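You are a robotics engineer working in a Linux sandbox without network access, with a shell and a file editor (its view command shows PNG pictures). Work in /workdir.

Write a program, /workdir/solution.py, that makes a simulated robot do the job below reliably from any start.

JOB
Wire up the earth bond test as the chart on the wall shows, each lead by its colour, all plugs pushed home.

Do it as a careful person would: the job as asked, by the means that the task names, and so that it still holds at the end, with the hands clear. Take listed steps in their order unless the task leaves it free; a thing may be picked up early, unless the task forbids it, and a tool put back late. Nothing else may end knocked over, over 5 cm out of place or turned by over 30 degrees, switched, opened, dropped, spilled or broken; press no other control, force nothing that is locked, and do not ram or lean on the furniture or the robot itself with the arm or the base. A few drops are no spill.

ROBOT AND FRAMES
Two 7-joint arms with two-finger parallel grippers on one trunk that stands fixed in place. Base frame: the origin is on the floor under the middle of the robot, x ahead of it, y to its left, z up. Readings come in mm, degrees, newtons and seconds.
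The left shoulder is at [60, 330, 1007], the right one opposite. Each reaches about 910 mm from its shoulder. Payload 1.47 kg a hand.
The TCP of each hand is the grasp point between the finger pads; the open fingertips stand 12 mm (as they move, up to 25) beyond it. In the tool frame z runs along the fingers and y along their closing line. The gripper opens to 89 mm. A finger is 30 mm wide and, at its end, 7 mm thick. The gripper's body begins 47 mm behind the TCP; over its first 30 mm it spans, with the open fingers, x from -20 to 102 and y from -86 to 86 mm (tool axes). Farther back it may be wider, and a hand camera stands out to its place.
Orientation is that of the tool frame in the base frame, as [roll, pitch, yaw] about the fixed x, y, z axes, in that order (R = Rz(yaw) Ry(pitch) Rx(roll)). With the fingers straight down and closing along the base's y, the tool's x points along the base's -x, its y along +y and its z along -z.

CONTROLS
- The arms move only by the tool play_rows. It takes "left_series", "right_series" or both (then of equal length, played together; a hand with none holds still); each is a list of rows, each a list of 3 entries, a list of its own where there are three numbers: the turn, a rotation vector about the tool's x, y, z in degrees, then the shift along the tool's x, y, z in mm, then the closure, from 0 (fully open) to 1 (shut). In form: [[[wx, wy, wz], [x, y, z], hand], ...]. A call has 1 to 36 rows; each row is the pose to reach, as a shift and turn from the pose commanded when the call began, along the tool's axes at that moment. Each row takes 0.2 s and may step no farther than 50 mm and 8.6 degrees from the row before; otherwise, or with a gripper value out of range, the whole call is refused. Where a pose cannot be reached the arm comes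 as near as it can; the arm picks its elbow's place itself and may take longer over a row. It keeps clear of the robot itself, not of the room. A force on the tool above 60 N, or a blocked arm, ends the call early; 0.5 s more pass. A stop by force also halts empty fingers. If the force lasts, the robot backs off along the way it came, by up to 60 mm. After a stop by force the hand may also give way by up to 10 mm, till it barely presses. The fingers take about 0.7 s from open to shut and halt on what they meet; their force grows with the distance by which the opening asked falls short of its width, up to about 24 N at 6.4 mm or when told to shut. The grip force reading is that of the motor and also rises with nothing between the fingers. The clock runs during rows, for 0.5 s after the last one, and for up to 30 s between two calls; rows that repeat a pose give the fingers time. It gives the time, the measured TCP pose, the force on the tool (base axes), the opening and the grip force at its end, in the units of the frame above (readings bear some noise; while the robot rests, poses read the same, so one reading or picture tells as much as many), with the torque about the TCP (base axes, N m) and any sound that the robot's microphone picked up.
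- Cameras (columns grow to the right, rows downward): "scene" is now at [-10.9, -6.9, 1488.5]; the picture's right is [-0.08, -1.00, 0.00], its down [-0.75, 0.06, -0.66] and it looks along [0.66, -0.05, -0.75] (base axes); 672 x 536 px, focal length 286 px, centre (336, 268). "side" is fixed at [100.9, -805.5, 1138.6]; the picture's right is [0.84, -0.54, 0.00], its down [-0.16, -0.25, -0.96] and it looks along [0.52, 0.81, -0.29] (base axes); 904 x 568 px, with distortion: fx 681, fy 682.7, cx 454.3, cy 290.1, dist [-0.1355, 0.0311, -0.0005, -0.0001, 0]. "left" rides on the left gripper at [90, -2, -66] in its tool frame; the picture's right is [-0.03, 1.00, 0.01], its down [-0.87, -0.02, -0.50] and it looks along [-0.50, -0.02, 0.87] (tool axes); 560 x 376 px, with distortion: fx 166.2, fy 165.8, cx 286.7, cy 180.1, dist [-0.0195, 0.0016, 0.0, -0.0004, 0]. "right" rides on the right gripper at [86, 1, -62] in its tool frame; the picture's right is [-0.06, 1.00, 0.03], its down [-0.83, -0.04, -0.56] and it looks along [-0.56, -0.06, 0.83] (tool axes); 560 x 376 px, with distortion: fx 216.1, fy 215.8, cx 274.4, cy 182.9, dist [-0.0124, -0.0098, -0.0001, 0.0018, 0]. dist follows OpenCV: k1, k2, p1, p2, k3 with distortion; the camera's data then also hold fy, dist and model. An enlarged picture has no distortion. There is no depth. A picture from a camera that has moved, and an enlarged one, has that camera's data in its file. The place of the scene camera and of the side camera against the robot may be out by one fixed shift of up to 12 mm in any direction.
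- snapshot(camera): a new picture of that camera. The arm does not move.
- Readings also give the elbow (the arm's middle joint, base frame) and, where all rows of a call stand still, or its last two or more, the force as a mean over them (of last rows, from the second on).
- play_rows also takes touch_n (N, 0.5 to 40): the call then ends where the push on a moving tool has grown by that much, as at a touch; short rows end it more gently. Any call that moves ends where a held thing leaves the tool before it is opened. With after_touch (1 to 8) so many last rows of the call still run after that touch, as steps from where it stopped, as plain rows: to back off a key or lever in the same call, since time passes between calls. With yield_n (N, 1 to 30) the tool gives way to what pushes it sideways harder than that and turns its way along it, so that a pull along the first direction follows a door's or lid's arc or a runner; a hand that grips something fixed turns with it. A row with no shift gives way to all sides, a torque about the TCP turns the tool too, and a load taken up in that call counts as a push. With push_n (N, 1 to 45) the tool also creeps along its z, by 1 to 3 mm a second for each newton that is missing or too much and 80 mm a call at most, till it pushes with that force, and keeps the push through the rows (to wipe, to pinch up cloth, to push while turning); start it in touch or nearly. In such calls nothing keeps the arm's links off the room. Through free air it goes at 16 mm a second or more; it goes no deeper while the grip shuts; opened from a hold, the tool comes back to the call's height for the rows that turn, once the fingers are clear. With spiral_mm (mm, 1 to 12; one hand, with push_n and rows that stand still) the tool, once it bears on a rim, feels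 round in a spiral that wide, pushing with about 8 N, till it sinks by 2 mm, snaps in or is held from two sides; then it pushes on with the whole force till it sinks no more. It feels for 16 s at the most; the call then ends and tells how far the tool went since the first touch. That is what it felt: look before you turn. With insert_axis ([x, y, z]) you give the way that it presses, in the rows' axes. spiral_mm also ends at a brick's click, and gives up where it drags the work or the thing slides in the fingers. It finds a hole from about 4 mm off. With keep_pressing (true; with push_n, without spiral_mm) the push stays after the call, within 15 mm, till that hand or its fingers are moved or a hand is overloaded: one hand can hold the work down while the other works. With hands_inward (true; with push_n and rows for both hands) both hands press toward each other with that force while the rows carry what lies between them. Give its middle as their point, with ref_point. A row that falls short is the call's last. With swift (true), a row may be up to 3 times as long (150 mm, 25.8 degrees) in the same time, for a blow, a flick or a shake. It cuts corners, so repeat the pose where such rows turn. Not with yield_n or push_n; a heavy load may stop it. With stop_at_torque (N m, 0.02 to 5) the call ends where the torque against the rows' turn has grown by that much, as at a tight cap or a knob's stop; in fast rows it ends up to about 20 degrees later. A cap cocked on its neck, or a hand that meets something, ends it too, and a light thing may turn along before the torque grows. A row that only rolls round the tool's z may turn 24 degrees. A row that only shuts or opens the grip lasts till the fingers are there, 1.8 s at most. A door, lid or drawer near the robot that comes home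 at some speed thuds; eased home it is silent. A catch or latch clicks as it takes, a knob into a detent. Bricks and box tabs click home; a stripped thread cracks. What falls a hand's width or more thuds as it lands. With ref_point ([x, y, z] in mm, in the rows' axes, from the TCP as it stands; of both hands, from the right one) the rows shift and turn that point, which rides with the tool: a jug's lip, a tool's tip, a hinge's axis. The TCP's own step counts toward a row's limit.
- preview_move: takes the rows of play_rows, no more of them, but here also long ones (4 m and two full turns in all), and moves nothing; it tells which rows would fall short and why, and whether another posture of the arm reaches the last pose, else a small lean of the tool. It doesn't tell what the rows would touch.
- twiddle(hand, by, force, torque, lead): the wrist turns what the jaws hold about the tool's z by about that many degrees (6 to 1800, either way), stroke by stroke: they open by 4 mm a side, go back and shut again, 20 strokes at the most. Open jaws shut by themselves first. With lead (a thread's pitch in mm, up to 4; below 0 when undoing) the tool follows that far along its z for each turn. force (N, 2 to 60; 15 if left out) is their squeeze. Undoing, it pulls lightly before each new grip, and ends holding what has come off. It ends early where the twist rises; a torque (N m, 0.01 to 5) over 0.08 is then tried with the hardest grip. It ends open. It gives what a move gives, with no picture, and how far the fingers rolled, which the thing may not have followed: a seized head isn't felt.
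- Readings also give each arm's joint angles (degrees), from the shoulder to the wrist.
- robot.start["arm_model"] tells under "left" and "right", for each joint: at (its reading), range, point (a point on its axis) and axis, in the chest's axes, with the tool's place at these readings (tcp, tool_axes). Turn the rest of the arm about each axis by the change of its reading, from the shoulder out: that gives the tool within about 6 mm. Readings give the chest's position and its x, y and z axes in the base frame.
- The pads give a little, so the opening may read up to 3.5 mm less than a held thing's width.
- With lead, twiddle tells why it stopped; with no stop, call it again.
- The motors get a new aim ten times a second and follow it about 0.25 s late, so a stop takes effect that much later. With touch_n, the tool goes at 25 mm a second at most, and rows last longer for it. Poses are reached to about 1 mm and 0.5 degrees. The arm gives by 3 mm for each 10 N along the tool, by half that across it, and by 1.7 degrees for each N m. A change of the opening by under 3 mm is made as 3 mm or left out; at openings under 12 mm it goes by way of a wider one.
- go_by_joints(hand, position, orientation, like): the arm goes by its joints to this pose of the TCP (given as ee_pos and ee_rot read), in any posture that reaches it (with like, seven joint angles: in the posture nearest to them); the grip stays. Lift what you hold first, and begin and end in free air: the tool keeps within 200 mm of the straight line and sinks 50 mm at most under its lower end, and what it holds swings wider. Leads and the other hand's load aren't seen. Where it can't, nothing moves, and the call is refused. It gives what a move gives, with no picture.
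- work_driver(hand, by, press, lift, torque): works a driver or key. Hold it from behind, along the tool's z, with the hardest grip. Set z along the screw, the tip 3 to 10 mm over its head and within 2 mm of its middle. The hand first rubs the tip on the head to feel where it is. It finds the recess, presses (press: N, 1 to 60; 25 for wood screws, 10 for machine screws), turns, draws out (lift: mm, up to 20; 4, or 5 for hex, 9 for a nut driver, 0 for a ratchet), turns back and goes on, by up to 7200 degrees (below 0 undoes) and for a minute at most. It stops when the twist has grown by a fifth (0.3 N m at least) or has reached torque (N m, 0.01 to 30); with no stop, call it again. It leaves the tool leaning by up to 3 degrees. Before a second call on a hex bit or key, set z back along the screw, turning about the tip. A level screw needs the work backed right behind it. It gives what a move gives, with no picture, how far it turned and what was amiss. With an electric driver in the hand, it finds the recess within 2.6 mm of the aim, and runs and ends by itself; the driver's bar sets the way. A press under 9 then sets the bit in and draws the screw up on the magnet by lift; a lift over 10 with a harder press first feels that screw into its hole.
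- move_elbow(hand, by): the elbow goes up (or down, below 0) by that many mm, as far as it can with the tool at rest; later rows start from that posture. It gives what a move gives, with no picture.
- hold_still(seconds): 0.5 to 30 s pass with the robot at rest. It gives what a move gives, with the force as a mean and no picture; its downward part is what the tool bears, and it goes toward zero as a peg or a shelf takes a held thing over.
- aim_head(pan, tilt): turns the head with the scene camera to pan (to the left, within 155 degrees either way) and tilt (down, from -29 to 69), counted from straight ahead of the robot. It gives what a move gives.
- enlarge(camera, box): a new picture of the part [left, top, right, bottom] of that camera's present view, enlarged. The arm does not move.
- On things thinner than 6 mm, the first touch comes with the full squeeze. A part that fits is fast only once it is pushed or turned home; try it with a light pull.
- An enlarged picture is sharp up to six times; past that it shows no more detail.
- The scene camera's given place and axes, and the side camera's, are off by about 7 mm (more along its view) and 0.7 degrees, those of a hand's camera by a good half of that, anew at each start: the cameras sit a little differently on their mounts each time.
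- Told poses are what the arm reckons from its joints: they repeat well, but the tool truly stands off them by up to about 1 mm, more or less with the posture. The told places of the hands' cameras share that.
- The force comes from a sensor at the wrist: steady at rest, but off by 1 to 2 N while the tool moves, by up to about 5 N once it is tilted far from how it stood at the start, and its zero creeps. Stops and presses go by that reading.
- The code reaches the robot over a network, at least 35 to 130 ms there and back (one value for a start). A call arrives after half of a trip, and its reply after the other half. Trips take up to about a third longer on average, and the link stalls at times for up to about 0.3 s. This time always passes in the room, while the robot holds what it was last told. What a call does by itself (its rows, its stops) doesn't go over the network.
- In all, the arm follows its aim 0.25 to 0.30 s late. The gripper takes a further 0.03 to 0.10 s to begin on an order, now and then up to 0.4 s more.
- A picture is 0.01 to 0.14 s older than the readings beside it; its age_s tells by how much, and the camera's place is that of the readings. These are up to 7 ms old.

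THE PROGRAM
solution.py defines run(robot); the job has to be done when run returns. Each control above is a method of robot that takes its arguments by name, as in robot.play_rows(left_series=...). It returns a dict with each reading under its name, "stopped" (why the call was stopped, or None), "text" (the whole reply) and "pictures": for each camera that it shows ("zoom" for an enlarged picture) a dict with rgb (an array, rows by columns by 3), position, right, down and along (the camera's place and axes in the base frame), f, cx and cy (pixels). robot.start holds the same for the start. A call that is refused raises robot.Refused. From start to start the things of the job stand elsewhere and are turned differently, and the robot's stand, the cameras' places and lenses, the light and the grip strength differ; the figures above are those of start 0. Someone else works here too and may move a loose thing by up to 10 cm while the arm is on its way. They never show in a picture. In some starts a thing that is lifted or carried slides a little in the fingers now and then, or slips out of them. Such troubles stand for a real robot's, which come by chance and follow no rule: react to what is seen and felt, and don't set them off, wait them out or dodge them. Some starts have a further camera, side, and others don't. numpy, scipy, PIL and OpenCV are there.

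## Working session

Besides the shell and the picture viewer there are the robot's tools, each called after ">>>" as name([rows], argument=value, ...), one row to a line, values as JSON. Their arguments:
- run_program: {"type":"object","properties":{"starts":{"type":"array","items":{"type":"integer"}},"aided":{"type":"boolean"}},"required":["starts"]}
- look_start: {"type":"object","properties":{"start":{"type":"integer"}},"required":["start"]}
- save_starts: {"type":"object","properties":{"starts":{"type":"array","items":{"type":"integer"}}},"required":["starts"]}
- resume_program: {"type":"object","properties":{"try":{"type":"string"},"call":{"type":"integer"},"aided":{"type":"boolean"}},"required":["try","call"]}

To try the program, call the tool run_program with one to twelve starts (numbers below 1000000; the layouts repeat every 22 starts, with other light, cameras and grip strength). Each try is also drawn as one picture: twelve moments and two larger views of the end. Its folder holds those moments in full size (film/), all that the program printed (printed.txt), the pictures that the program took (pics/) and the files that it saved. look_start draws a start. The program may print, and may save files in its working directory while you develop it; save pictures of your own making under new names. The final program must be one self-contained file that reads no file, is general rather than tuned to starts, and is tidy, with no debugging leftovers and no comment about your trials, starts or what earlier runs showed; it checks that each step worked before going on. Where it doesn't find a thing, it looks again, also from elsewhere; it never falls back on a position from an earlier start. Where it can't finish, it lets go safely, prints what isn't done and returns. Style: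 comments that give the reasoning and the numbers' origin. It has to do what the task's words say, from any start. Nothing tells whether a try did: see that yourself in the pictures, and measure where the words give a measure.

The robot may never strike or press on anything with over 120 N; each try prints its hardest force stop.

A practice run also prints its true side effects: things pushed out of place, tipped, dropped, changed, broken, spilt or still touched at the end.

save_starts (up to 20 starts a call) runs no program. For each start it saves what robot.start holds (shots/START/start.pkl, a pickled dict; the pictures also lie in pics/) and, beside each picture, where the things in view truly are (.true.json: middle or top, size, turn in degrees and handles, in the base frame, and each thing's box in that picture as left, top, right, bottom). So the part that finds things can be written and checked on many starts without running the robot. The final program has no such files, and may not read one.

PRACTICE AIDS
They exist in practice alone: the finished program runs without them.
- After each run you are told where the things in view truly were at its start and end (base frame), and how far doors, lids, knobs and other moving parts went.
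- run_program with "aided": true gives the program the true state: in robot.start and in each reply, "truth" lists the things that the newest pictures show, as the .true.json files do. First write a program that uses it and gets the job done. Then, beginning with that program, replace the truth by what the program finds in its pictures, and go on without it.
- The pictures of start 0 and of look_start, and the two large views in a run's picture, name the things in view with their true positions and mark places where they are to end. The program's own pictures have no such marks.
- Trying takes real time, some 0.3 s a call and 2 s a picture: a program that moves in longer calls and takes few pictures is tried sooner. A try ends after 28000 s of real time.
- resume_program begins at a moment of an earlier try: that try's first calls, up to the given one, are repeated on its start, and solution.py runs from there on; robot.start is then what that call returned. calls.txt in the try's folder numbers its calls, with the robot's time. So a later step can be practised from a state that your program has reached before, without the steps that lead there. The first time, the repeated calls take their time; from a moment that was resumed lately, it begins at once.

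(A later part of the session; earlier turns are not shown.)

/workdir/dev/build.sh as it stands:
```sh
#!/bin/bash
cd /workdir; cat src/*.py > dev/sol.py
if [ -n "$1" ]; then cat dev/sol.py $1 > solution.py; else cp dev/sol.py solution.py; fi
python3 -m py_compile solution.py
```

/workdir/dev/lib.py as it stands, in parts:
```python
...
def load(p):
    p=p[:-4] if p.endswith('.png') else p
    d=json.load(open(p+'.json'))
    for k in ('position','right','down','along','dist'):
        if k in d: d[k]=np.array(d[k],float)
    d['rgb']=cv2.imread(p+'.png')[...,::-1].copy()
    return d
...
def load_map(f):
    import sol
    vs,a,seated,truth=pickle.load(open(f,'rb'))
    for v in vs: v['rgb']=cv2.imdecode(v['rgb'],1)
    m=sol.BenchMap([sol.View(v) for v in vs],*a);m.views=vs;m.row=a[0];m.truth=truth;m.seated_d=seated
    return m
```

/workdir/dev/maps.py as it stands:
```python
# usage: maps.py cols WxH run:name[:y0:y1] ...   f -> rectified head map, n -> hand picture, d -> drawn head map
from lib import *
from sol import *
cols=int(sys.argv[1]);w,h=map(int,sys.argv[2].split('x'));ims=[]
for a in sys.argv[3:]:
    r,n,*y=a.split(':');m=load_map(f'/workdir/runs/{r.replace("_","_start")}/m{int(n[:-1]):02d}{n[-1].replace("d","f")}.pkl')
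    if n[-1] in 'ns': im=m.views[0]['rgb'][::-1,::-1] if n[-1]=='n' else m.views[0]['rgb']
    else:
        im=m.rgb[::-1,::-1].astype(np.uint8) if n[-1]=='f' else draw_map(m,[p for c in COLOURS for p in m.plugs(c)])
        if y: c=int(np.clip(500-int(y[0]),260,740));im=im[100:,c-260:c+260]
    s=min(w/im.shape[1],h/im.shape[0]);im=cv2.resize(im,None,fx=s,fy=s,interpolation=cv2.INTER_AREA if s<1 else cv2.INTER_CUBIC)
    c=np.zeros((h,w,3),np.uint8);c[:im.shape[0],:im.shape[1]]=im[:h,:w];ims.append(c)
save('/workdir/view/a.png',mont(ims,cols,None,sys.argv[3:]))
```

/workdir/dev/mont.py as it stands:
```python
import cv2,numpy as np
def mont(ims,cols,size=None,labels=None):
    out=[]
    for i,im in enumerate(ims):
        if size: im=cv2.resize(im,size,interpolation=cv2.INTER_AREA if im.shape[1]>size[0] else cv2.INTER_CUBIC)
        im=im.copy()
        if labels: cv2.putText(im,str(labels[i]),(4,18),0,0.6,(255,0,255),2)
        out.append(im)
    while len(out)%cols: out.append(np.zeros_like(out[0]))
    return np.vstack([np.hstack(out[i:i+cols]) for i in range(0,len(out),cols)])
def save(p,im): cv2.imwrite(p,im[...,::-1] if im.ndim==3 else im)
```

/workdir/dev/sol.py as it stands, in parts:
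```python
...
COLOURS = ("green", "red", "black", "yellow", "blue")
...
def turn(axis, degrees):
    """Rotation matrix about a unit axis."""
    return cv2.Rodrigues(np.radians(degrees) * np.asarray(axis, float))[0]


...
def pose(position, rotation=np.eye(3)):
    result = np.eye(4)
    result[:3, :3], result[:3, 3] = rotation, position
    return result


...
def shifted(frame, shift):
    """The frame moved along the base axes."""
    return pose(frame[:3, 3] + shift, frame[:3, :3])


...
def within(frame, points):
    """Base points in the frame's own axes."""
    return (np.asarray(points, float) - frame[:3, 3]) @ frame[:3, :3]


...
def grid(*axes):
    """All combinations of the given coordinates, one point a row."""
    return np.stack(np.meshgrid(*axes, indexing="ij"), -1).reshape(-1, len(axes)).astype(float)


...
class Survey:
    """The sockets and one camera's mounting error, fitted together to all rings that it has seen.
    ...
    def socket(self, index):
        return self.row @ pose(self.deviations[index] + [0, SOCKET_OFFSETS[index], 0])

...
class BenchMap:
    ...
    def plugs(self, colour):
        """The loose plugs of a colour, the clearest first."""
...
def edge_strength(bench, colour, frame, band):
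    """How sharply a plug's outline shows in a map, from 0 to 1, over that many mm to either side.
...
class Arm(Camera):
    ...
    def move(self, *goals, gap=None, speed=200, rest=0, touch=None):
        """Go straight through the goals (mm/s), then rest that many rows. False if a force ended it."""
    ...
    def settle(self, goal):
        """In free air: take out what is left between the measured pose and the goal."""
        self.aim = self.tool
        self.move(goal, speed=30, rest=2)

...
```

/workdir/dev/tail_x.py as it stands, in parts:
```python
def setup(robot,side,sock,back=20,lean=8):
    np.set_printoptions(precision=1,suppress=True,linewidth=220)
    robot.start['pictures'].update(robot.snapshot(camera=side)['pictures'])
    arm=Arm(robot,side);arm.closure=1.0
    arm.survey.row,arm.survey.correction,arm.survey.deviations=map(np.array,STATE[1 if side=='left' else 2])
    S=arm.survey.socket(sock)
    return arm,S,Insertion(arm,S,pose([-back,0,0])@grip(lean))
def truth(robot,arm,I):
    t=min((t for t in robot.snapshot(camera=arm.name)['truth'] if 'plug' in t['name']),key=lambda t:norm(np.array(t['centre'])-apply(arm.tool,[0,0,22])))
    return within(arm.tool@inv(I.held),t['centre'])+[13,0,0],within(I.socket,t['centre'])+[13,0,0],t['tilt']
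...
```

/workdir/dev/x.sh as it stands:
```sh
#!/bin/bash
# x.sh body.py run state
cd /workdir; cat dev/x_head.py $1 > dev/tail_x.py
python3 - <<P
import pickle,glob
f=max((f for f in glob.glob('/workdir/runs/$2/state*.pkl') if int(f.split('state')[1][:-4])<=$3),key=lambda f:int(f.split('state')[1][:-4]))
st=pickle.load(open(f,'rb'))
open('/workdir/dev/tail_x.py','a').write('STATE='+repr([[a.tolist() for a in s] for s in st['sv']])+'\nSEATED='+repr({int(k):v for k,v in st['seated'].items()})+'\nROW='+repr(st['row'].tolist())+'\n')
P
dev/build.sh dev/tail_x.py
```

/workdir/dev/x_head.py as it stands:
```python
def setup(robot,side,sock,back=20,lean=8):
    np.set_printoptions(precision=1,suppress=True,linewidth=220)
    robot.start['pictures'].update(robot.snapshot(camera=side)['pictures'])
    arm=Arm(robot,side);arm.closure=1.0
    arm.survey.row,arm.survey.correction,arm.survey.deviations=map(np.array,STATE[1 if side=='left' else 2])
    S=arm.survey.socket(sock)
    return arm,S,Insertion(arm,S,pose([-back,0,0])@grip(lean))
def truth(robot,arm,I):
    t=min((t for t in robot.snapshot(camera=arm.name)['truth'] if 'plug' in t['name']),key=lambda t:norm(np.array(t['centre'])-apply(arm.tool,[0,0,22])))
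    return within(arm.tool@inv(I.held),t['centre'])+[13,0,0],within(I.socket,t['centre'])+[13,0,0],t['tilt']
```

>>> resume_program(try="012_start21", call=346, aided=true)

```text
start 21: the program ran to its end; ended at 685 s after 71 calls; force stops 0; side effects: bond blue a is still touched; picture: runs/015_start21/film.png
truly, at the start (base frame, mm): green lead middle [510.0, 316.0, 751.0]; green plug middle [575.0, 391.0, 754.0], turned -87.0 degrees; green plug middle [648.0, 298.0, 754.0], turned -80.0 degrees; red lead middle [443.0, 49.0, 751.0]; red plug middle [557.0, 133.0, 754.0], turned -71.0 degrees; red plug middle [530.0, 37.0, 754.0], turned -47.0 degrees; black lead middle [435.0, -118.0, 751.0]; black plug middle [499.0, -31.0, 754.0], turned -51.0 degrees; black plug middle [534.0, -74.0, 754.0], turned -51.0 degrees; yellow lead middle [454.0, -193.0, 753.0]; yellow plug middle [560.0, -186.0, 754.0], turned -113.0 degrees; yellow plug middle [550.0, -215.0, 754.0], turned -81.0 degrees; blue lead middle [525.0, -435.0, 751.0]; blue plug middle [629.0, -476.0, 754.0], turned -128.0 degrees; blue plug middle [605.0, -483.0, 754.0], turned -111.0 degrees
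truly, at the end (base frame, mm): green lead middle [512.0, 79.0, 767.0]; green plug middle [613.0, 162.0, 791.0], turned -88.0 degrees; green plug middle [617.0, -3.0, 791.0], turned -89.0 degrees; red lead middle [517.0, 18.0, 766.0]; red plug middle [614.0, 122.0, 791.0], turned -88.0 degrees; red plug middle [619.0, -83.0, 791.0], turned -89.0 degrees; black lead middle [519.0, -22.0, 767.0]; black plug middle [615.0, 82.0, 791.0], turned -88.0 degrees; black plug middle [620.0, -123.0, 791.0], turned -89.0 degrees; yellow lead middle [522.0, -148.0, 768.0]; yellow plug middle [618.0, -43.0, 791.0], turned -88.0 degrees; yellow plug middle [623.0, -248.0, 791.0], turned -89.0 degrees; blue lead middle [525.0, -286.0, 757.0]; blue plug middle [602.0, -164.0, 789.0], turned -87.0 degrees; blue plug middle [596.0, -462.0, 754.0], turned -164.0 degrees; card cover middle [393.0, 693.0, 763.0], turned -91.0 degrees
0 -13.8/5/-44 -12.8/9/-18 -10.3/5/-14 -9.3/9/-45 -9.1/11/-14 -8.9/17/-227 [-1.8  3.9]
 rock 0 [-8.9 -0.2  2. ] [-17.4  -1.8   2.4] [  31. -215.    7.] 
 rock -1 [-8.8 -0.2  2. ] [-18.4  -2.    2.4] [  59. -555.   95.] 
 rock -2 [-8.8 -0.3  1.6] [-16.7  -1.4   0.8] [ -36. -572.   22.] 
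 rock -1 [-8.6 -0.4  1.4] [-13.5  -1.    1.4] [16. -8. -2.] 
 rock 0 [-8.3 -0.3  1.1] [-14.4  -1.3   1.1] [ 54. -36.  12.] 
 rock 1 [-8.1 -0.3  1.1] [-13.   -0.5   0.6] [15. 13. -6.] 
 rock 2 [-8.2 -0.   0.8] [-11.1  -0.4  -0. ] [64. 23. 17.] 
 rock 3 [-7.8 -0.   0.7] [-10.9  -0.4  -0.2] [64. 35. 27.] 
 rock 4 [-7.8 -0.1  0.5] [-10.9  -0.5  -0.1] [66. 76. 22.] 
(array([ 2.7,  1.3, -0.1]), array([-19.4,   0.8,   0.1]), 92)
1.5 -13.5/5/-31 -12.7/8/-6 -9.5/5/21 -9.1/9/-28 -8.7/11/-22 -8.2/14/-17 [-1.1  3.6]
(array([2.3, 1.2, 0.6]), array([-20.4,   0.8,   1.1]), 89)
3.5 -13.5/6/-5 -12.9/8/-17 -9.7/6/1 -9.2/8/2 -9.0/11/-22 -8.6/14/-20 [-1.7  3.3]
(array([2.7, 1.5, 0.4]), array([-19.4,   0.8,   0.1]), 92)
5.5 -13.2/6/2 -12.7/8/26 -9.8/5/-18 -9.4/8/-29 -8.4/13/-33 -8.2/15/-11 [-1.6  2.8]
(array([2.6, 0.9, 0.2]), array([-19.4,   0.8,  -0.9]), 93)
7 -13.7/5/-21 -13.0/8/-8 -12.2/10/-17 -9.7/9/16 -9.5/11/23 -9.2/16/40 [-2.1  3.5]
(array([ 0.7,  1.9, -0.4]), array([-19.4,   1.8,  -2.9]), 94)
```

```bash
cd /workdir && cat > /tmp/b.py <<'E'
def run(robot):
    arm,S,I=setup(robot,'right',7)
    last={}
    n=arm.note
    def note(r): n(r);last.update(r)
    arm.note=note
    arm.move(I.at(-24),touch=8);arm.settle(I.at(-22))
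    def W(): return np.r_[np.array(last['right_force'])@S[:3,:3],1000*np.array(last['right_wrist_torque'])@S[:3,:3]]
    ws=[]
    for k in range(4): arm.move();ws.append(W())
    w0=np.mean(ws,axis=0)
    def F(): return (W()-w0)[:3]
    def M():
        w=W()-w0;return (w[3:]+np.cross(within(S,arm.tool[:3,3]),w[:3])).round()
    def sh(): return within(S,(arm.tool@inv(I.held))[:3,3])
    def at(d,off,p): return S@pose([2,0,0],turn([0,1,0],-p))@pose([d-2,*off])@I.held
    off0=np.array([-0.3,2.2])
    for p,g in ((3.5,.3),(3.5,0),(2,.3),(5,.3),(0.5,.3),(6.5,.3),(-1,.3)):
        off=off0.copy();arm.move(at(-24,off,p),speed=20);arm.settle(at(-23,off,p));t=truth(robot,arm,I);arm.move(at(-13,off,p),speed=8,touch=6)
        d=sh()[0];o=[]
        for k in range(14):
            off=off+g*F()[1:];d+=2.5
            arm.move(at(d,off,p),speed=8);o.append(f"{sh()[0]:.1f}/{-F()[0]:.0f}/{M()[1]/10:.0f}"+'*'*('snap' in arm.heard))
            if 'snap' in arm.heard or F()[0]<-33: break
        print(p,g,t[0],t[2],*o,off)
        arm.aim=arm.tool;arm.move(shifted(arm.tool,-28*S[:3,0]),speed=10)
E
dev/x.sh /tmp/b.py 012_start21 346
```

```text
(no output)
```

>>> resume_program(try="012_start21", call=346, aided=true)

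```text
start 21: the program ran to its end; ended at 723 s after 98 calls; force stops 0; side effects: bond blue a is still touched; picture: runs/016_start21/film.png
truly, at the start (base frame, mm): green lead middle [510.0, 316.0, 751.0]; green plug middle [575.0, 391.0, 754.0], turned -87.0 degrees; green plug middle [648.0, 298.0, 754.0], turned -80.0 degrees; red lead middle [443.0, 49.0, 751.0]; red plug middle [557.0, 133.0, 754.0], turned -71.0 degrees; red plug middle [530.0, 37.0, 754.0], turned -47.0 degrees; black lead middle [435.0, -118.0, 751.0]; black plug middle [499.0, -31.0, 754.0], turned -51.0 degrees; black plug middle [534.0, -74.0, 754.0], turned -51.0 degrees; yellow lead middle [454.0, -193.0, 753.0]; yellow plug middle [560.0, -186.0, 754.0], turned -113.0 degrees; yellow plug middle [550.0, -215.0, 754.0], turned -81.0 degrees; blue lead middle [525.0, -435.0, 751.0]; blue plug middle [629.0, -476.0, 754.0], turned -128.0 degrees; blue plug middle [605.0, -483.0, 754.0], turned -111.0 degrees
truly, at the end (base frame, mm): green lead middle [512.0, 79.0, 767.0]; green plug middle [613.0, 162.0, 791.0], turned -88.0 degrees; green plug middle [617.0, -3.0, 791.0], turned -89.0 degrees; red lead middle [517.0, 18.0, 766.0]; red plug middle [614.0, 122.0, 791.0], turned -88.0 degrees; red plug middle [619.0, -83.0, 791.0], turned -89.0 degrees; black lead middle [519.0, -22.0, 767.0]; black plug middle [615.0, 82.0, 791.0], turned -88.0 degrees; black plug middle [620.0, -123.0, 791.0], turned -89.0 degrees; yellow lead middle [522.0, -148.0, 768.0]; yellow plug middle [618.0, -43.0, 791.0], turned -88.0 degrees; yellow plug middle [623.0, -248.0, 791.0], turned -89.0 degrees; blue lead middle [527.0, -287.0, 761.0]; blue plug middle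 [603.0, -168.0, 798.0], turned -88.0 degrees; blue plug middle [596.0, -462.0, 754.0], turned -164.0 degrees; card cover middle [393.0, 693.0, 763.0], turned -91.0 degrees
3.5 0.3 [ 1.9  1.1 -0.1] 90 -14.0/4/-5 -13.5/6/-1 -9.9/5/-1 -9.4/8/-2 -8.6/13/0 -8.0/18/-7 -3.3/13/-4* [-2.   3.1]
3.5 0 [ 2.7  1.5 -0.5] 90 -14.1/4/-1 -13.0/7/-3 -9.9/5/-1 -8.8/11/-1 -8.5/14/-2 -7.8/18/-2 -3.4/15/-9* [-0.3  2.2]
2 0.3 [ 2.9  1.1 -0.1] 89 -13.6/5/-1 -12.8/8/-4 -9.7/7/-3 -9.4/9/-3 -8.4/14/1 -7.7/17/-2 -7.2/22/-8 -7.2/27/-16 -6.4/29/-32 -6.5/34/-45 [-4.2  7.8]
5 0.3 [ 3.1  0.7 -0.4] 90 -15.9/3/4 -14.3/5/-1 -13.2/7/1 -10.3/4/-1 -9.4/9/-2 -9.0/12/-4 -8.4/15/1 -7.6/19/-0 -3.9/15/-6* [-2.6  6.2]
0.5 0.3 [ 2.6  1.5 -0.7] 85 -13.4/8/-6 -12.6/10/-2 -11.1/10/-21 -11.1/16/-35 -11.1/22/-56 -11.1/25/-54 -11.0/32/-43 -10.7/35/-52 [-3.6  9.5]
6.5 0.3 [ 2.2  1.7 -0.9] 91 -17.7/6/4 -17.7/12/6 -17.7/14/5 -17.5/20/8 -17.5/24/11 -17.5/27/11 -17.3/33/5 -17.3/35/11 [-6.1  7.5]
-1 0.3 [ 2.5  0.8 -0.7] 84 -10.8/9/-36 -10.8/13/-51 -10.8/18/-48 -10.7/22/-54 -10.7/27/-48 -10.6/31/-51 -10.5/33/-50 [-4.7  9.3]
```

View /workdir/runs/014_start21/pics/398_zoom.png

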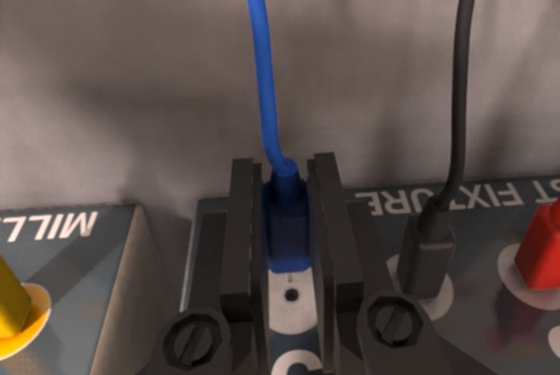

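```bash
cd /workdir && sed -n '/#3 /,/#8 /p' runs/012_start11/log.txt | cut -c1-220; cd dev;  python3 maps.py 3 520x390 012_11:3f:60 012_11:4f:60 012_11:5f:60 012_11:6f:60 012_11:7f:60 012_17:9f:120
```

```text
[114 172s] #3 black [-33.  90. -37.] 14 -> 6 | gre 0.43 0.40 bla 0.56 0.53 yel 0.55 0.53 blu 0.50 0.45
[117 178s]   seen lying True err [-0.3 -0.3  0.3] 1 tilt 90 20:2.9 24:2.7 12:3.0 4:3.0 60:0.0 70:0.0 80:0.0 90:0.0 100:0.0 110:0.0 120:2.7 130:2.8 140:2.7 150:2.7 160:2.9 170:2.9 180:2.7 190:1.6
[117 178s]   plan left MOVE to [-138.  -60.   51.] back 60 lean 8 yaw 6 -10
[123 189s]   picked h 0.3 gap 2.4 inhand [30.3 27.9 18.1] tilt 89
[125 199s]   carried gap 2.4 inhand [-26.1  19.2  57.4] tilt 43 [ 0.8 -0.7 -0.3]
[132 210s] #4 black [-107.   68.  -37.] 29 -> 2 | gre 0.42 0.40 bla 0.52 0.49 yel 0.55 0.53 blu 0.50 0.46
[135 217s]   seen lying True err [-0.1 -0.1  1.3] -1 tilt 85 20:1.1 24:1.1 12:1.1 4:0.6 60:2.9 70:2.9 80:2.8 90:1.3 100:0.0 110:0.0 120:0.0 130:0.0 140:0.5 150:0.2 160:2.0 170:2.9 180:3.0 190:3.0
[135 217s]   plan left PLUG back 20 lean 8 yaw 29 -4
[141 228s]   picked h 0.1 gap 12.0 inhand [-8.4  0.6 22.2] tilt 86
[143 237s]   carried gap 12.0 inhand [-8.5 -0.1 22.5] tilt 86 [ 0.3 -0.7 -0.3]
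[160 259s]   ins (0, 2.5) -19.4/-0 -13.6/0 -18.6/-0 -18.7/-0 -9.0/-1 -9.0/4 -8.3/9 -6.9/13 -6.9/20 -6.9/25 -6.8/30 -6.8/37 -0.4/25* 0.3/36 0.3/-7 true [-0.2  0.6  0.3]
[166 267s] #5 black [-77.  -1. -37.] -33 -> 6 | gre 0.42 0.41 bla 0.41 yel 0.55 0.53 blu 0.50 0.45
[169 274s]   seen lying False err [-0.8  0.7  0.9] -92 tilt 77 20:3.0 24:3.0 12:3.0 4:3.0 60:3.0 70:2.9 80:1.8 90:0.0 100:0.0 110:0.0 120:0.0 130:0.0 140:0.0 150:0.0 160:0.9 170:1.7 180:2.6 190:3.0
[169 274s]   plan right MOVE to [-159.    1.   51.] back 90 lean 8 yaw 32 53
[175 285s]   picked h -3.0 gap 2.4 inhand [ 42.1 -54.2  22.7] tilt 83
[177 291s]   carried gap 2.4 inhand [ 39.8 -27.6  65.8] tilt 26 [ 0.3  0.  -0.1]
[184 303s] #6 black [-123.  -14.  -37.] -86 -> 6 | gre 0.42 0.40 bla 0.57 yel 0.55 0.53 blu 0.50 0.46
[187 310s]   seen lying True err [-0.4 -0.   2.3] -87 tilt 82 20:2.9 24:3.0 12:2.4 4:0.0 60:2.9 70:2.8 80:0.2 90:0.0 100:0.0 110:0.0 120:0.0 130:0.0 140:0.0 150:0.0 160:0.0 170:0.0 180:0.0 190:1.3
[187 310s]   plan right MOVE to [-83. -50.  51.] back 4 lean 8 yaw -82 -4
[193 322s]   picked h 0.2 gap 12.0 inhand [ 8.4 -0.2 18.3] tilt 82
[195 328s]   carried gap 12.0 inhand [ 8.  -0.3 19. ] tilt 82 [ 0.2 -0.1 -0.5]
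[201 340s]     go_by_joints ['heard: thud']
[203 340s] #7 black [-201.  -68.  -37.] -176 -> 6 | gre 0.42 0.40 bla 0.54 yel 0.56 0.54 blu 0.50 0.45
[206 346s]   seen lying True err [0.5 0.3 0.3] -2 tilt 90 20:0.0 24:0.0 12:0.0 4:0.1 60:0.0 70:0.0 80:0.0 90:0.0 100:0.0 110:0.5 120:2.8 130:3.0 140:3.0 150:3.0 160:3.0 170:3.0 180:2.7
[206 346s]   plan right PLUG back 20 lean 8 yaw -177 -4
[212 360s]   picked h 0.3 gap 12.0 inhand [-7.5 -0.1 23.5] tilt 90
[214 370s]   carried gap 12.0 inhand [-6.8 -0.  23. ] tilt 90 [ 0.4 -0.1 -0.4]
[227 387s]   ins (0, 0) -18.2/0 -8.8/1 -8.8/4 -6.8/6 -5.8/10 -5.2/14 -4.3/18 -3.9/22 0.6/19* 0.6/28 0.6/0 true [0.4 0.1 0.3]
[233 396s] #8 yellow [-218.  -36.  -37.] -6 -> 4 | gre 0.42 0.40 yel 0.55 0.53 blu 0.50 0.45
```

View /workdir/view/a.png

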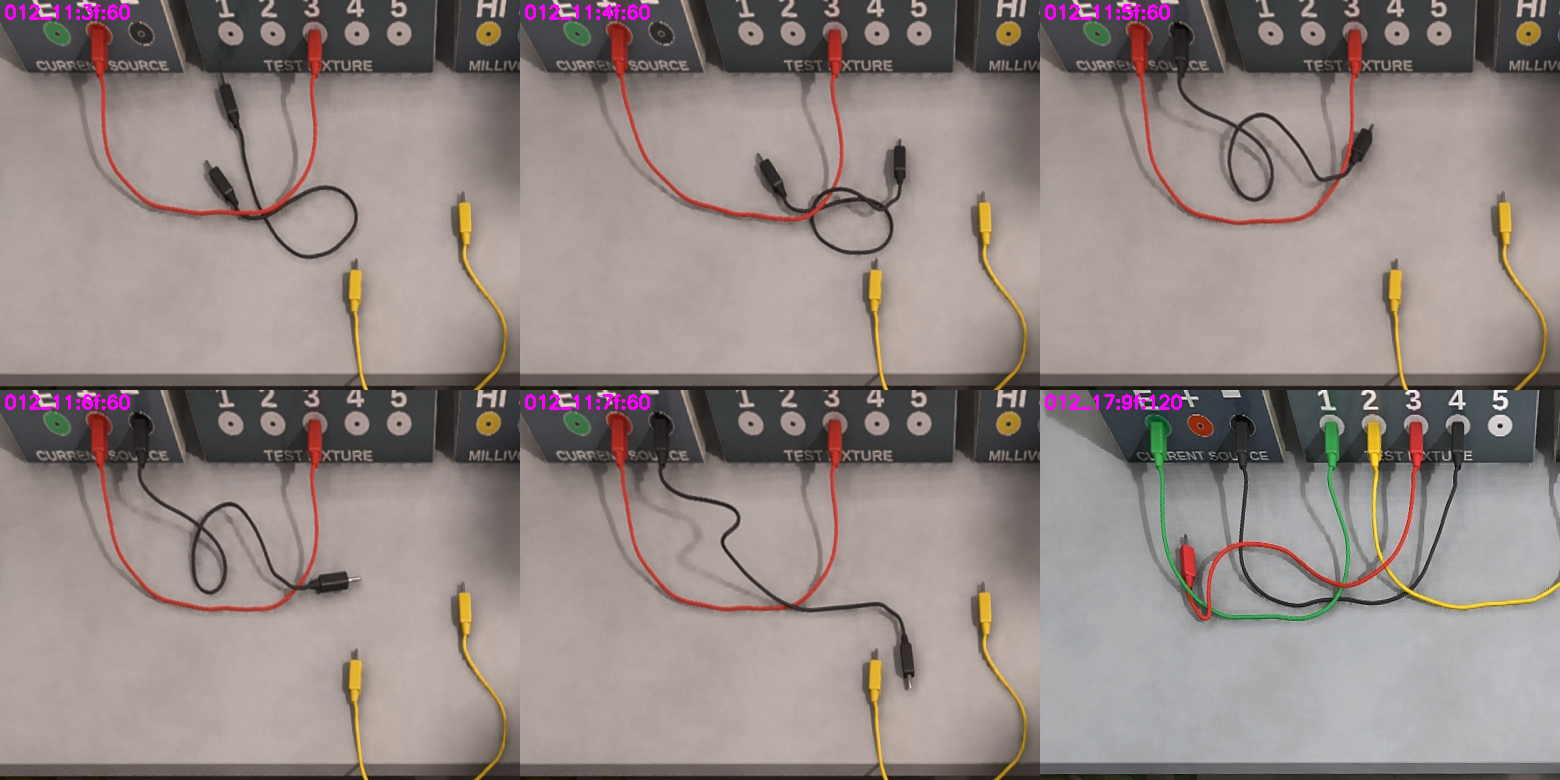

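```bash
cd /workdir && sed -n '/#12 /,/#17 /p' runs/011_start1/log.txt | grep -v "picked\|carried" | cut -c1-150; sed -n '/#14 /,/#18 /p' runs/012_start14/log.txt | grep -v "picked\|carried" | cut -c1-150; cat > /tmp/t.py <<'E'
import sys;sys.path.insert(0,'/workdir/dev')
from lib import *
from sol import *
from multiprocessing import Pool
def f(d):
    m=load_map(d+'/m01f.pkl');o=[]
    for c in COLOURS:
        P=m.plugs(c)[:2]
        if len(P)<2: o.append(c+'?');continue
        def tr(p):
            s=np.diff(p.course,axis=0);h=np.degrees(np.unwrap(np.arctan2(s[:,1],s[:,0])));return h[-1]-h[0]
        a,b=P;right=within(a.frame,b.middle)[1]-within(b.frame,a.middle)[1]
        if right>0: a,b=b,a
        if tr(a)-tr(b)<90 or len(a.course)+len(b.course)<80: o.append(f"{c}: {tr(a):.0f} {tr(b):.0f} n{len(a.course)},{len(b.course)} sep {abs(right)/2:.0f}")
    return d[-7:]+' '+'; '.join(o)
with Pool(8) as p: print('\n'.join(p.map(f,sorted(glob.glob('/workdir/runs/01[12]_start*')))))
E
python3 /tmp/t.py; nproc
```

```text
[336 573s] #12 blue [ -19. -323.  -37.] 61 -> 7 | blu 0.49 0.48
[339 582s]   seen lying True err [-0.9  0.2  0.3] 0 tilt 90 20:0.0 24:0.0 12:0.0 4:0.1 60:0.0 70:0.0 80:0.0 90:0.0 100:0.0 110:0.0 120:0.0 130:0.0 140
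[339 582s]   plan right MOVE to [-155. -242.   51.] back 20 lean 8 yaw 62 36
[355 618s] #13 blue [-148. -236.  -37.] 61 -> 7 | blu 0.50 0.50
[358 623s]   seen lying True err [-0.6  1.1  0.3] 0 tilt 90 20:0.0 24:0.0 12:0.0 4:0.2 60:0.0 70:0.0 80:0.0 90:0.0 100:0.0 110:0.0 120:0.0 130:0.0 140
[358 623s]   plan right MOVE to [ -95. -232.   51.] back 20 lean 8 yaw 62 36
[373 659s] #14 blue [ -87. -226.  -37.] 42 -> 7 | blu 0.51 0.50
[376 665s]   seen lying True err [-0.3  0.8  0.3] 0 tilt 90 20:0.0 24:0.0 12:0.0 4:0.0 60:0.0 70:0.0 80:0.0 90:0.0 100:0.0 110:0.0 120:0.0 130:0.0 140
[376 665s]   plan right MOVE to [-165. -192.   51.] back 20 lean 8 yaw 43 36
[391 702s] #15 blue [-158. -185.  -37.] 63 -> 7 | blu 0.50 0.48
[394 709s]   seen lying True err [-0.1  0.2  0.3] -0 tilt 90 20:0.0 24:0.0 12:0.0 4:0.2 60:0.0 70:0.0 80:0.0 90:0.0 100:0.0 110:0.0 120:0.0 130:0.0 14
[394 709s]   plan right MOVE to [-131. -230.   51.] back 20 lean 8 yaw -117 -174
[409 741s] #16 blue [-123. -228.  -37.] 35 -> 7 | blu 0.51 0.50
[412 746s]   seen lying True err [-0.   0.5  0.3] 0 tilt 90 20:0.0 24:0.0 12:0.0 4:0.0 60:0.0 70:0.0 80:0.0 90:0.0 100:0.0 110:0.0 120:0.0 130:0.0 140
[412 746s]   plan right PLUG back 20 lean 8 yaw 36 6
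[429 779s]   ins (0, 0) -18.8/-0 -6.4/6 -5.5/9 -2.7/10 -0.9/11* -0.8/22 -0.8/-1 true [-0.9  0.  -0.8]
[435 786s] #17 blue [ -32. -327.  -37.] -45 -> 9 | blu 0.55
[380 615s] #14 green [  8. 406. -37.] -18 -> 3 | gre 0.57 0.56
[383 624s]   seen lying True err [ 0.5 -0.7  0.3] -0 tilt 90 20:0.0 24:0.0 12:0.0 4:0.0 60:0.0 70:0.0 80:0.0 90:0.0 100:0.0 110:0.0 120:0.0 130:0.0 14
[383 624s]   plan left MOVE to [-175.  362.   51.] back 20 lean 8 yaw -19 -24
[399 660s] #15 green [-167.  354.  -37.] -39 -> 3 | gre 0.61 0.57
[402 671s]   seen lying True err [ 0.1 -0.1  0.3] -0 tilt 90 20:0.0 24:0.0 12:0.0 4:0.0 60:0.0 70:0.0 80:0.0 90:0.0 100:0.0 110:0.0 120:0.0 130:0.0 14
[402 671s]   plan left MOVE to [-181.  400.   51.] back 20 lean 8 yaw 140 -174
[417 704s] #16 green [-173.  395.  -37.] -10 -> 3 | gre 0.58 0.57
[420 731s]   seen lying True err [-0.3 -1.1  0.3] -0 tilt 90 20:0.0 24:0.0 12:0.0 4:0.0 60:0.0 70:0.0 80:0.0 90:0.0 100:0.0 110:0.0 120:0.0 130:0.0 14
[420 731s]   plan left MOVE to [-169.  375.   51.] back 60 lean 8 yaw 12 28
[435 776s] #17 green [-121.  377.  -37.] -1 -> 3 | gre 0.58 0.53
[438 784s]   seen lying True err [-0.6 -0.9  0.3] -1 tilt 86 20:0.0 24:0.0 12:0.0 4:0.0 60:0.0 70:0.0 80:0.0 90:0.0 100:0.0 110:0.0 120:0.0 130:0.0 14
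[438 784s]   plan left PLUG back 20 lean 8 yaw 2 6
[462 836s]   ins (0, 2.5) -19.0/0 -12.1/0 -18.5/-0 -19.4/-0 -8.9/7 -6.6/7 -5.9/12 -5.9/18 -5.8/25 -5.8/29 -5.7/33 1.0/22* 1.1/34 1.1/-5 true [ 0.2 -1.
[468 843s] #18 green [-99. 321. -37.] 92 -> 0 | gre 0.54
_start1 green: -88 156 n43,43 sep 11; yellow: 14 -69 n43,43 sep 62
_start2 red: -24 -60 n28,43 sep 34
_start4 
_start5 yellow: 58 -25 n43,29 sep 40
_start6 green: 4 -48 n29,36 sep 119
_start7 red: 41 -42 n43,43 sep 58
_start8 green: -2 -103 n28,43 sep 73
_start9 blue: -16 -26 n21,30 sep 72
start10 yellow: -2 11 n34,26 sep 73
start11 black: -71 84 n43,43 sep 43; yellow: 11 -35 n20,36 sep 110
start12 
start13 
start14 green: -51 -91 n21,43 sep 65; blue: 100 -11 n43,27 sep 91
start15 green: 35 26 n36,25 sep 37; yellow: 0 -6 n31,28 sep 92
start16 blue: 12 191 n43,43 sep 44
start17 red: -151 20 n43,43 sep 38
start18 
start19 
start20 red: 37 22 n33,43 sep 24; blue: -10 24 n32,24 sep 84
start21 
2
```

```bash
cd /workdir && cat > /tmp/t.py <<'E'
import sys;sys.path.insert(0,'/workdir/dev')
from lib import *
from sol import *
from multiprocessing import Pool
def f(d):
    m=load_map(sorted(glob.glob(d+'/m*f.pkl'))[-1]);o=[]
    st=pickle.load(open(glob.glob(d+'/state*.pkl')[0],'rb'));sv=Survey(st['sv'][0][0]);sv.deviations=st['sv'][0][2]
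    for c in COLOURS:
        for i in st['wiring'][c]:
            G=grid(np.arange(-9,3.1,.5),[-.7,0,.7],[0])
            s=[edge_strength(m,c,sv.socket(i)@pose(g),1.2) for g in G];k=np.argmax(s)
            o.append(f"{G[k][0]:4.1f}/{s[k]:.2f}")
    return d[-7:]+' '+' '.join(o)
with Pool(2) as p: print('\n'.join(p.map(f,sorted(glob.glob('/workdir/runs/01[12]_start*')))))
E
python3 /tmp/t.py
```

```text
_start1 -0.5/0.55 -2.0/0.63 -1.0/0.58 -1.0/0.66 -1.0/0.38  0.0/0.41 -4.0/0.65 -3.5/0.60 -1.0/0.63 -1.5/0.51
_start2 -1.5/0.59 -1.0/0.68 -1.0/0.57 -1.0/0.69 -1.0/0.36 -0.5/0.48  0.0/0.64 -5.0/0.60 -0.5/0.62 -1.5/0.52
_start4 -1.0/0.54 -1.5/0.65 -1.0/0.56 -0.5/0.68 -1.0/0.41 -0.5/0.49  0.0/0.64 -1.5/0.56 -1.0/0.56 -1.0/0.50
_start5 -1.0/0.51 -1.0/0.62 -1.5/0.51 -1.0/0.64 -1.5/0.42 -0.5/0.47 -3.5/0.59 -1.5/0.53 -1.0/0.54 -1.5/0.46
_start6 -1.0/0.51 -1.5/0.60 -1.0/0.53 -2.5/0.64 -1.0/0.38  0.0/0.39 -0.5/0.58 -4.5/0.58 -1.0/0.56 -1.5/0.50
_start7 -1.5/0.51 -1.5/0.59 -2.0/0.51 -0.5/0.60 -1.0/0.40  0.5/0.39  0.0/0.55 -3.5/0.53 -0.5/0.62 -1.5/0.47
_start8 -1.0/0.57 -1.0/0.70 -1.0/0.58 -0.5/0.71 -1.0/0.37  0.0/0.48 -0.5/0.64 -2.5/0.58 -1.0/0.64 -2.5/0.54
_start9 -0.5/0.57 -1.0/0.68 -1.0/0.59 -0.5/0.65 -1.0/0.39  0.5/0.45 -1.0/0.63 -4.5/0.60 -1.0/0.62 -1.5/0.55
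start10 -1.0/0.48 -1.0/0.60 -1.5/0.53 -1.0/0.65 -0.5/0.39 -0.5/0.54 -0.5/0.63 -6.0/0.57 -0.5/0.55 -6.0/0.46
start11 -1.5/0.53 -1.5/0.65 -1.0/0.53 -1.0/0.64 -1.0/0.38 -1.0/0.46 -0.5/0.58 -3.5/0.53 -1.0/0.60 -3.5/0.52
start12 -1.5/0.53 -1.0/0.60 -1.0/0.55 -3.5/0.57  0.0/0.33 -0.5/0.41 -5.0/0.59 -4.0/0.58 -1.0/0.57 -0.5/0.48
start13 -1.5/0.58 -1.0/0.66 -1.5/0.58 -0.5/0.67 -1.0/0.35  0.0/0.45 -3.0/0.62 -3.0/0.60 -1.0/0.62 -1.5/0.50
start14 -1.5/0.57 -1.0/0.66 -1.5/0.56  0.0/0.65 -1.0/0.35  0.0/0.43  0.0/0.64 -3.5/0.60 -0.5/0.58 -2.0/0.53
start15 -1.0/0.52 -1.5/0.62 -1.5/0.52 -1.5/0.63 -0.5/0.31  0.0/0.46 -0.5/0.61 -5.0/0.56 -1.0/0.56 -1.0/0.49
start16 -1.0/0.53 -1.0/0.63 -1.0/0.54 -0.5/0.65 -0.5/0.38  0.0/0.51  0.0/0.66 -5.0/0.54 -1.0/0.56 -1.5/0.54
start17 -1.0/0.60 -1.0/0.72 -2.0/0.62 -0.5/0.71 -1.5/0.28 -0.5/0.51 -0.5/0.66 -1.5/0.61 -1.0/0.64 -2.0/0.56
start18 -1.0/0.50 -1.0/0.60  3.0/0.19 -0.5/0.62 -1.0/0.40 -0.5/0.44  0.0/0.62 -6.0/0.53 -0.5/0.56 -1.5/0.48
start19 -1.0/0.57 -1.0/0.68 -1.5/0.56 -1.0/0.62 -1.0/0.37  0.0/0.44  0.0/0.61 -3.0/0.55 -0.5/0.68 -1.0/0.53
start20 -1.0/0.55 -1.0/0.67 -1.5/0.55 -0.5/0.64 -1.0/0.39  0.0/0.48 -2.5/0.61 -1.5/0.55 -0.5/0.57 -2.0/0.50
start21 -1.5/0.55 -1.0/0.59 -1.5/0.52  0.5/0.57 -1.0/0.39  0.0/0.40  0.5/0.57  1.0/0.54 -5.5/0.51 -1.0/0.50
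```

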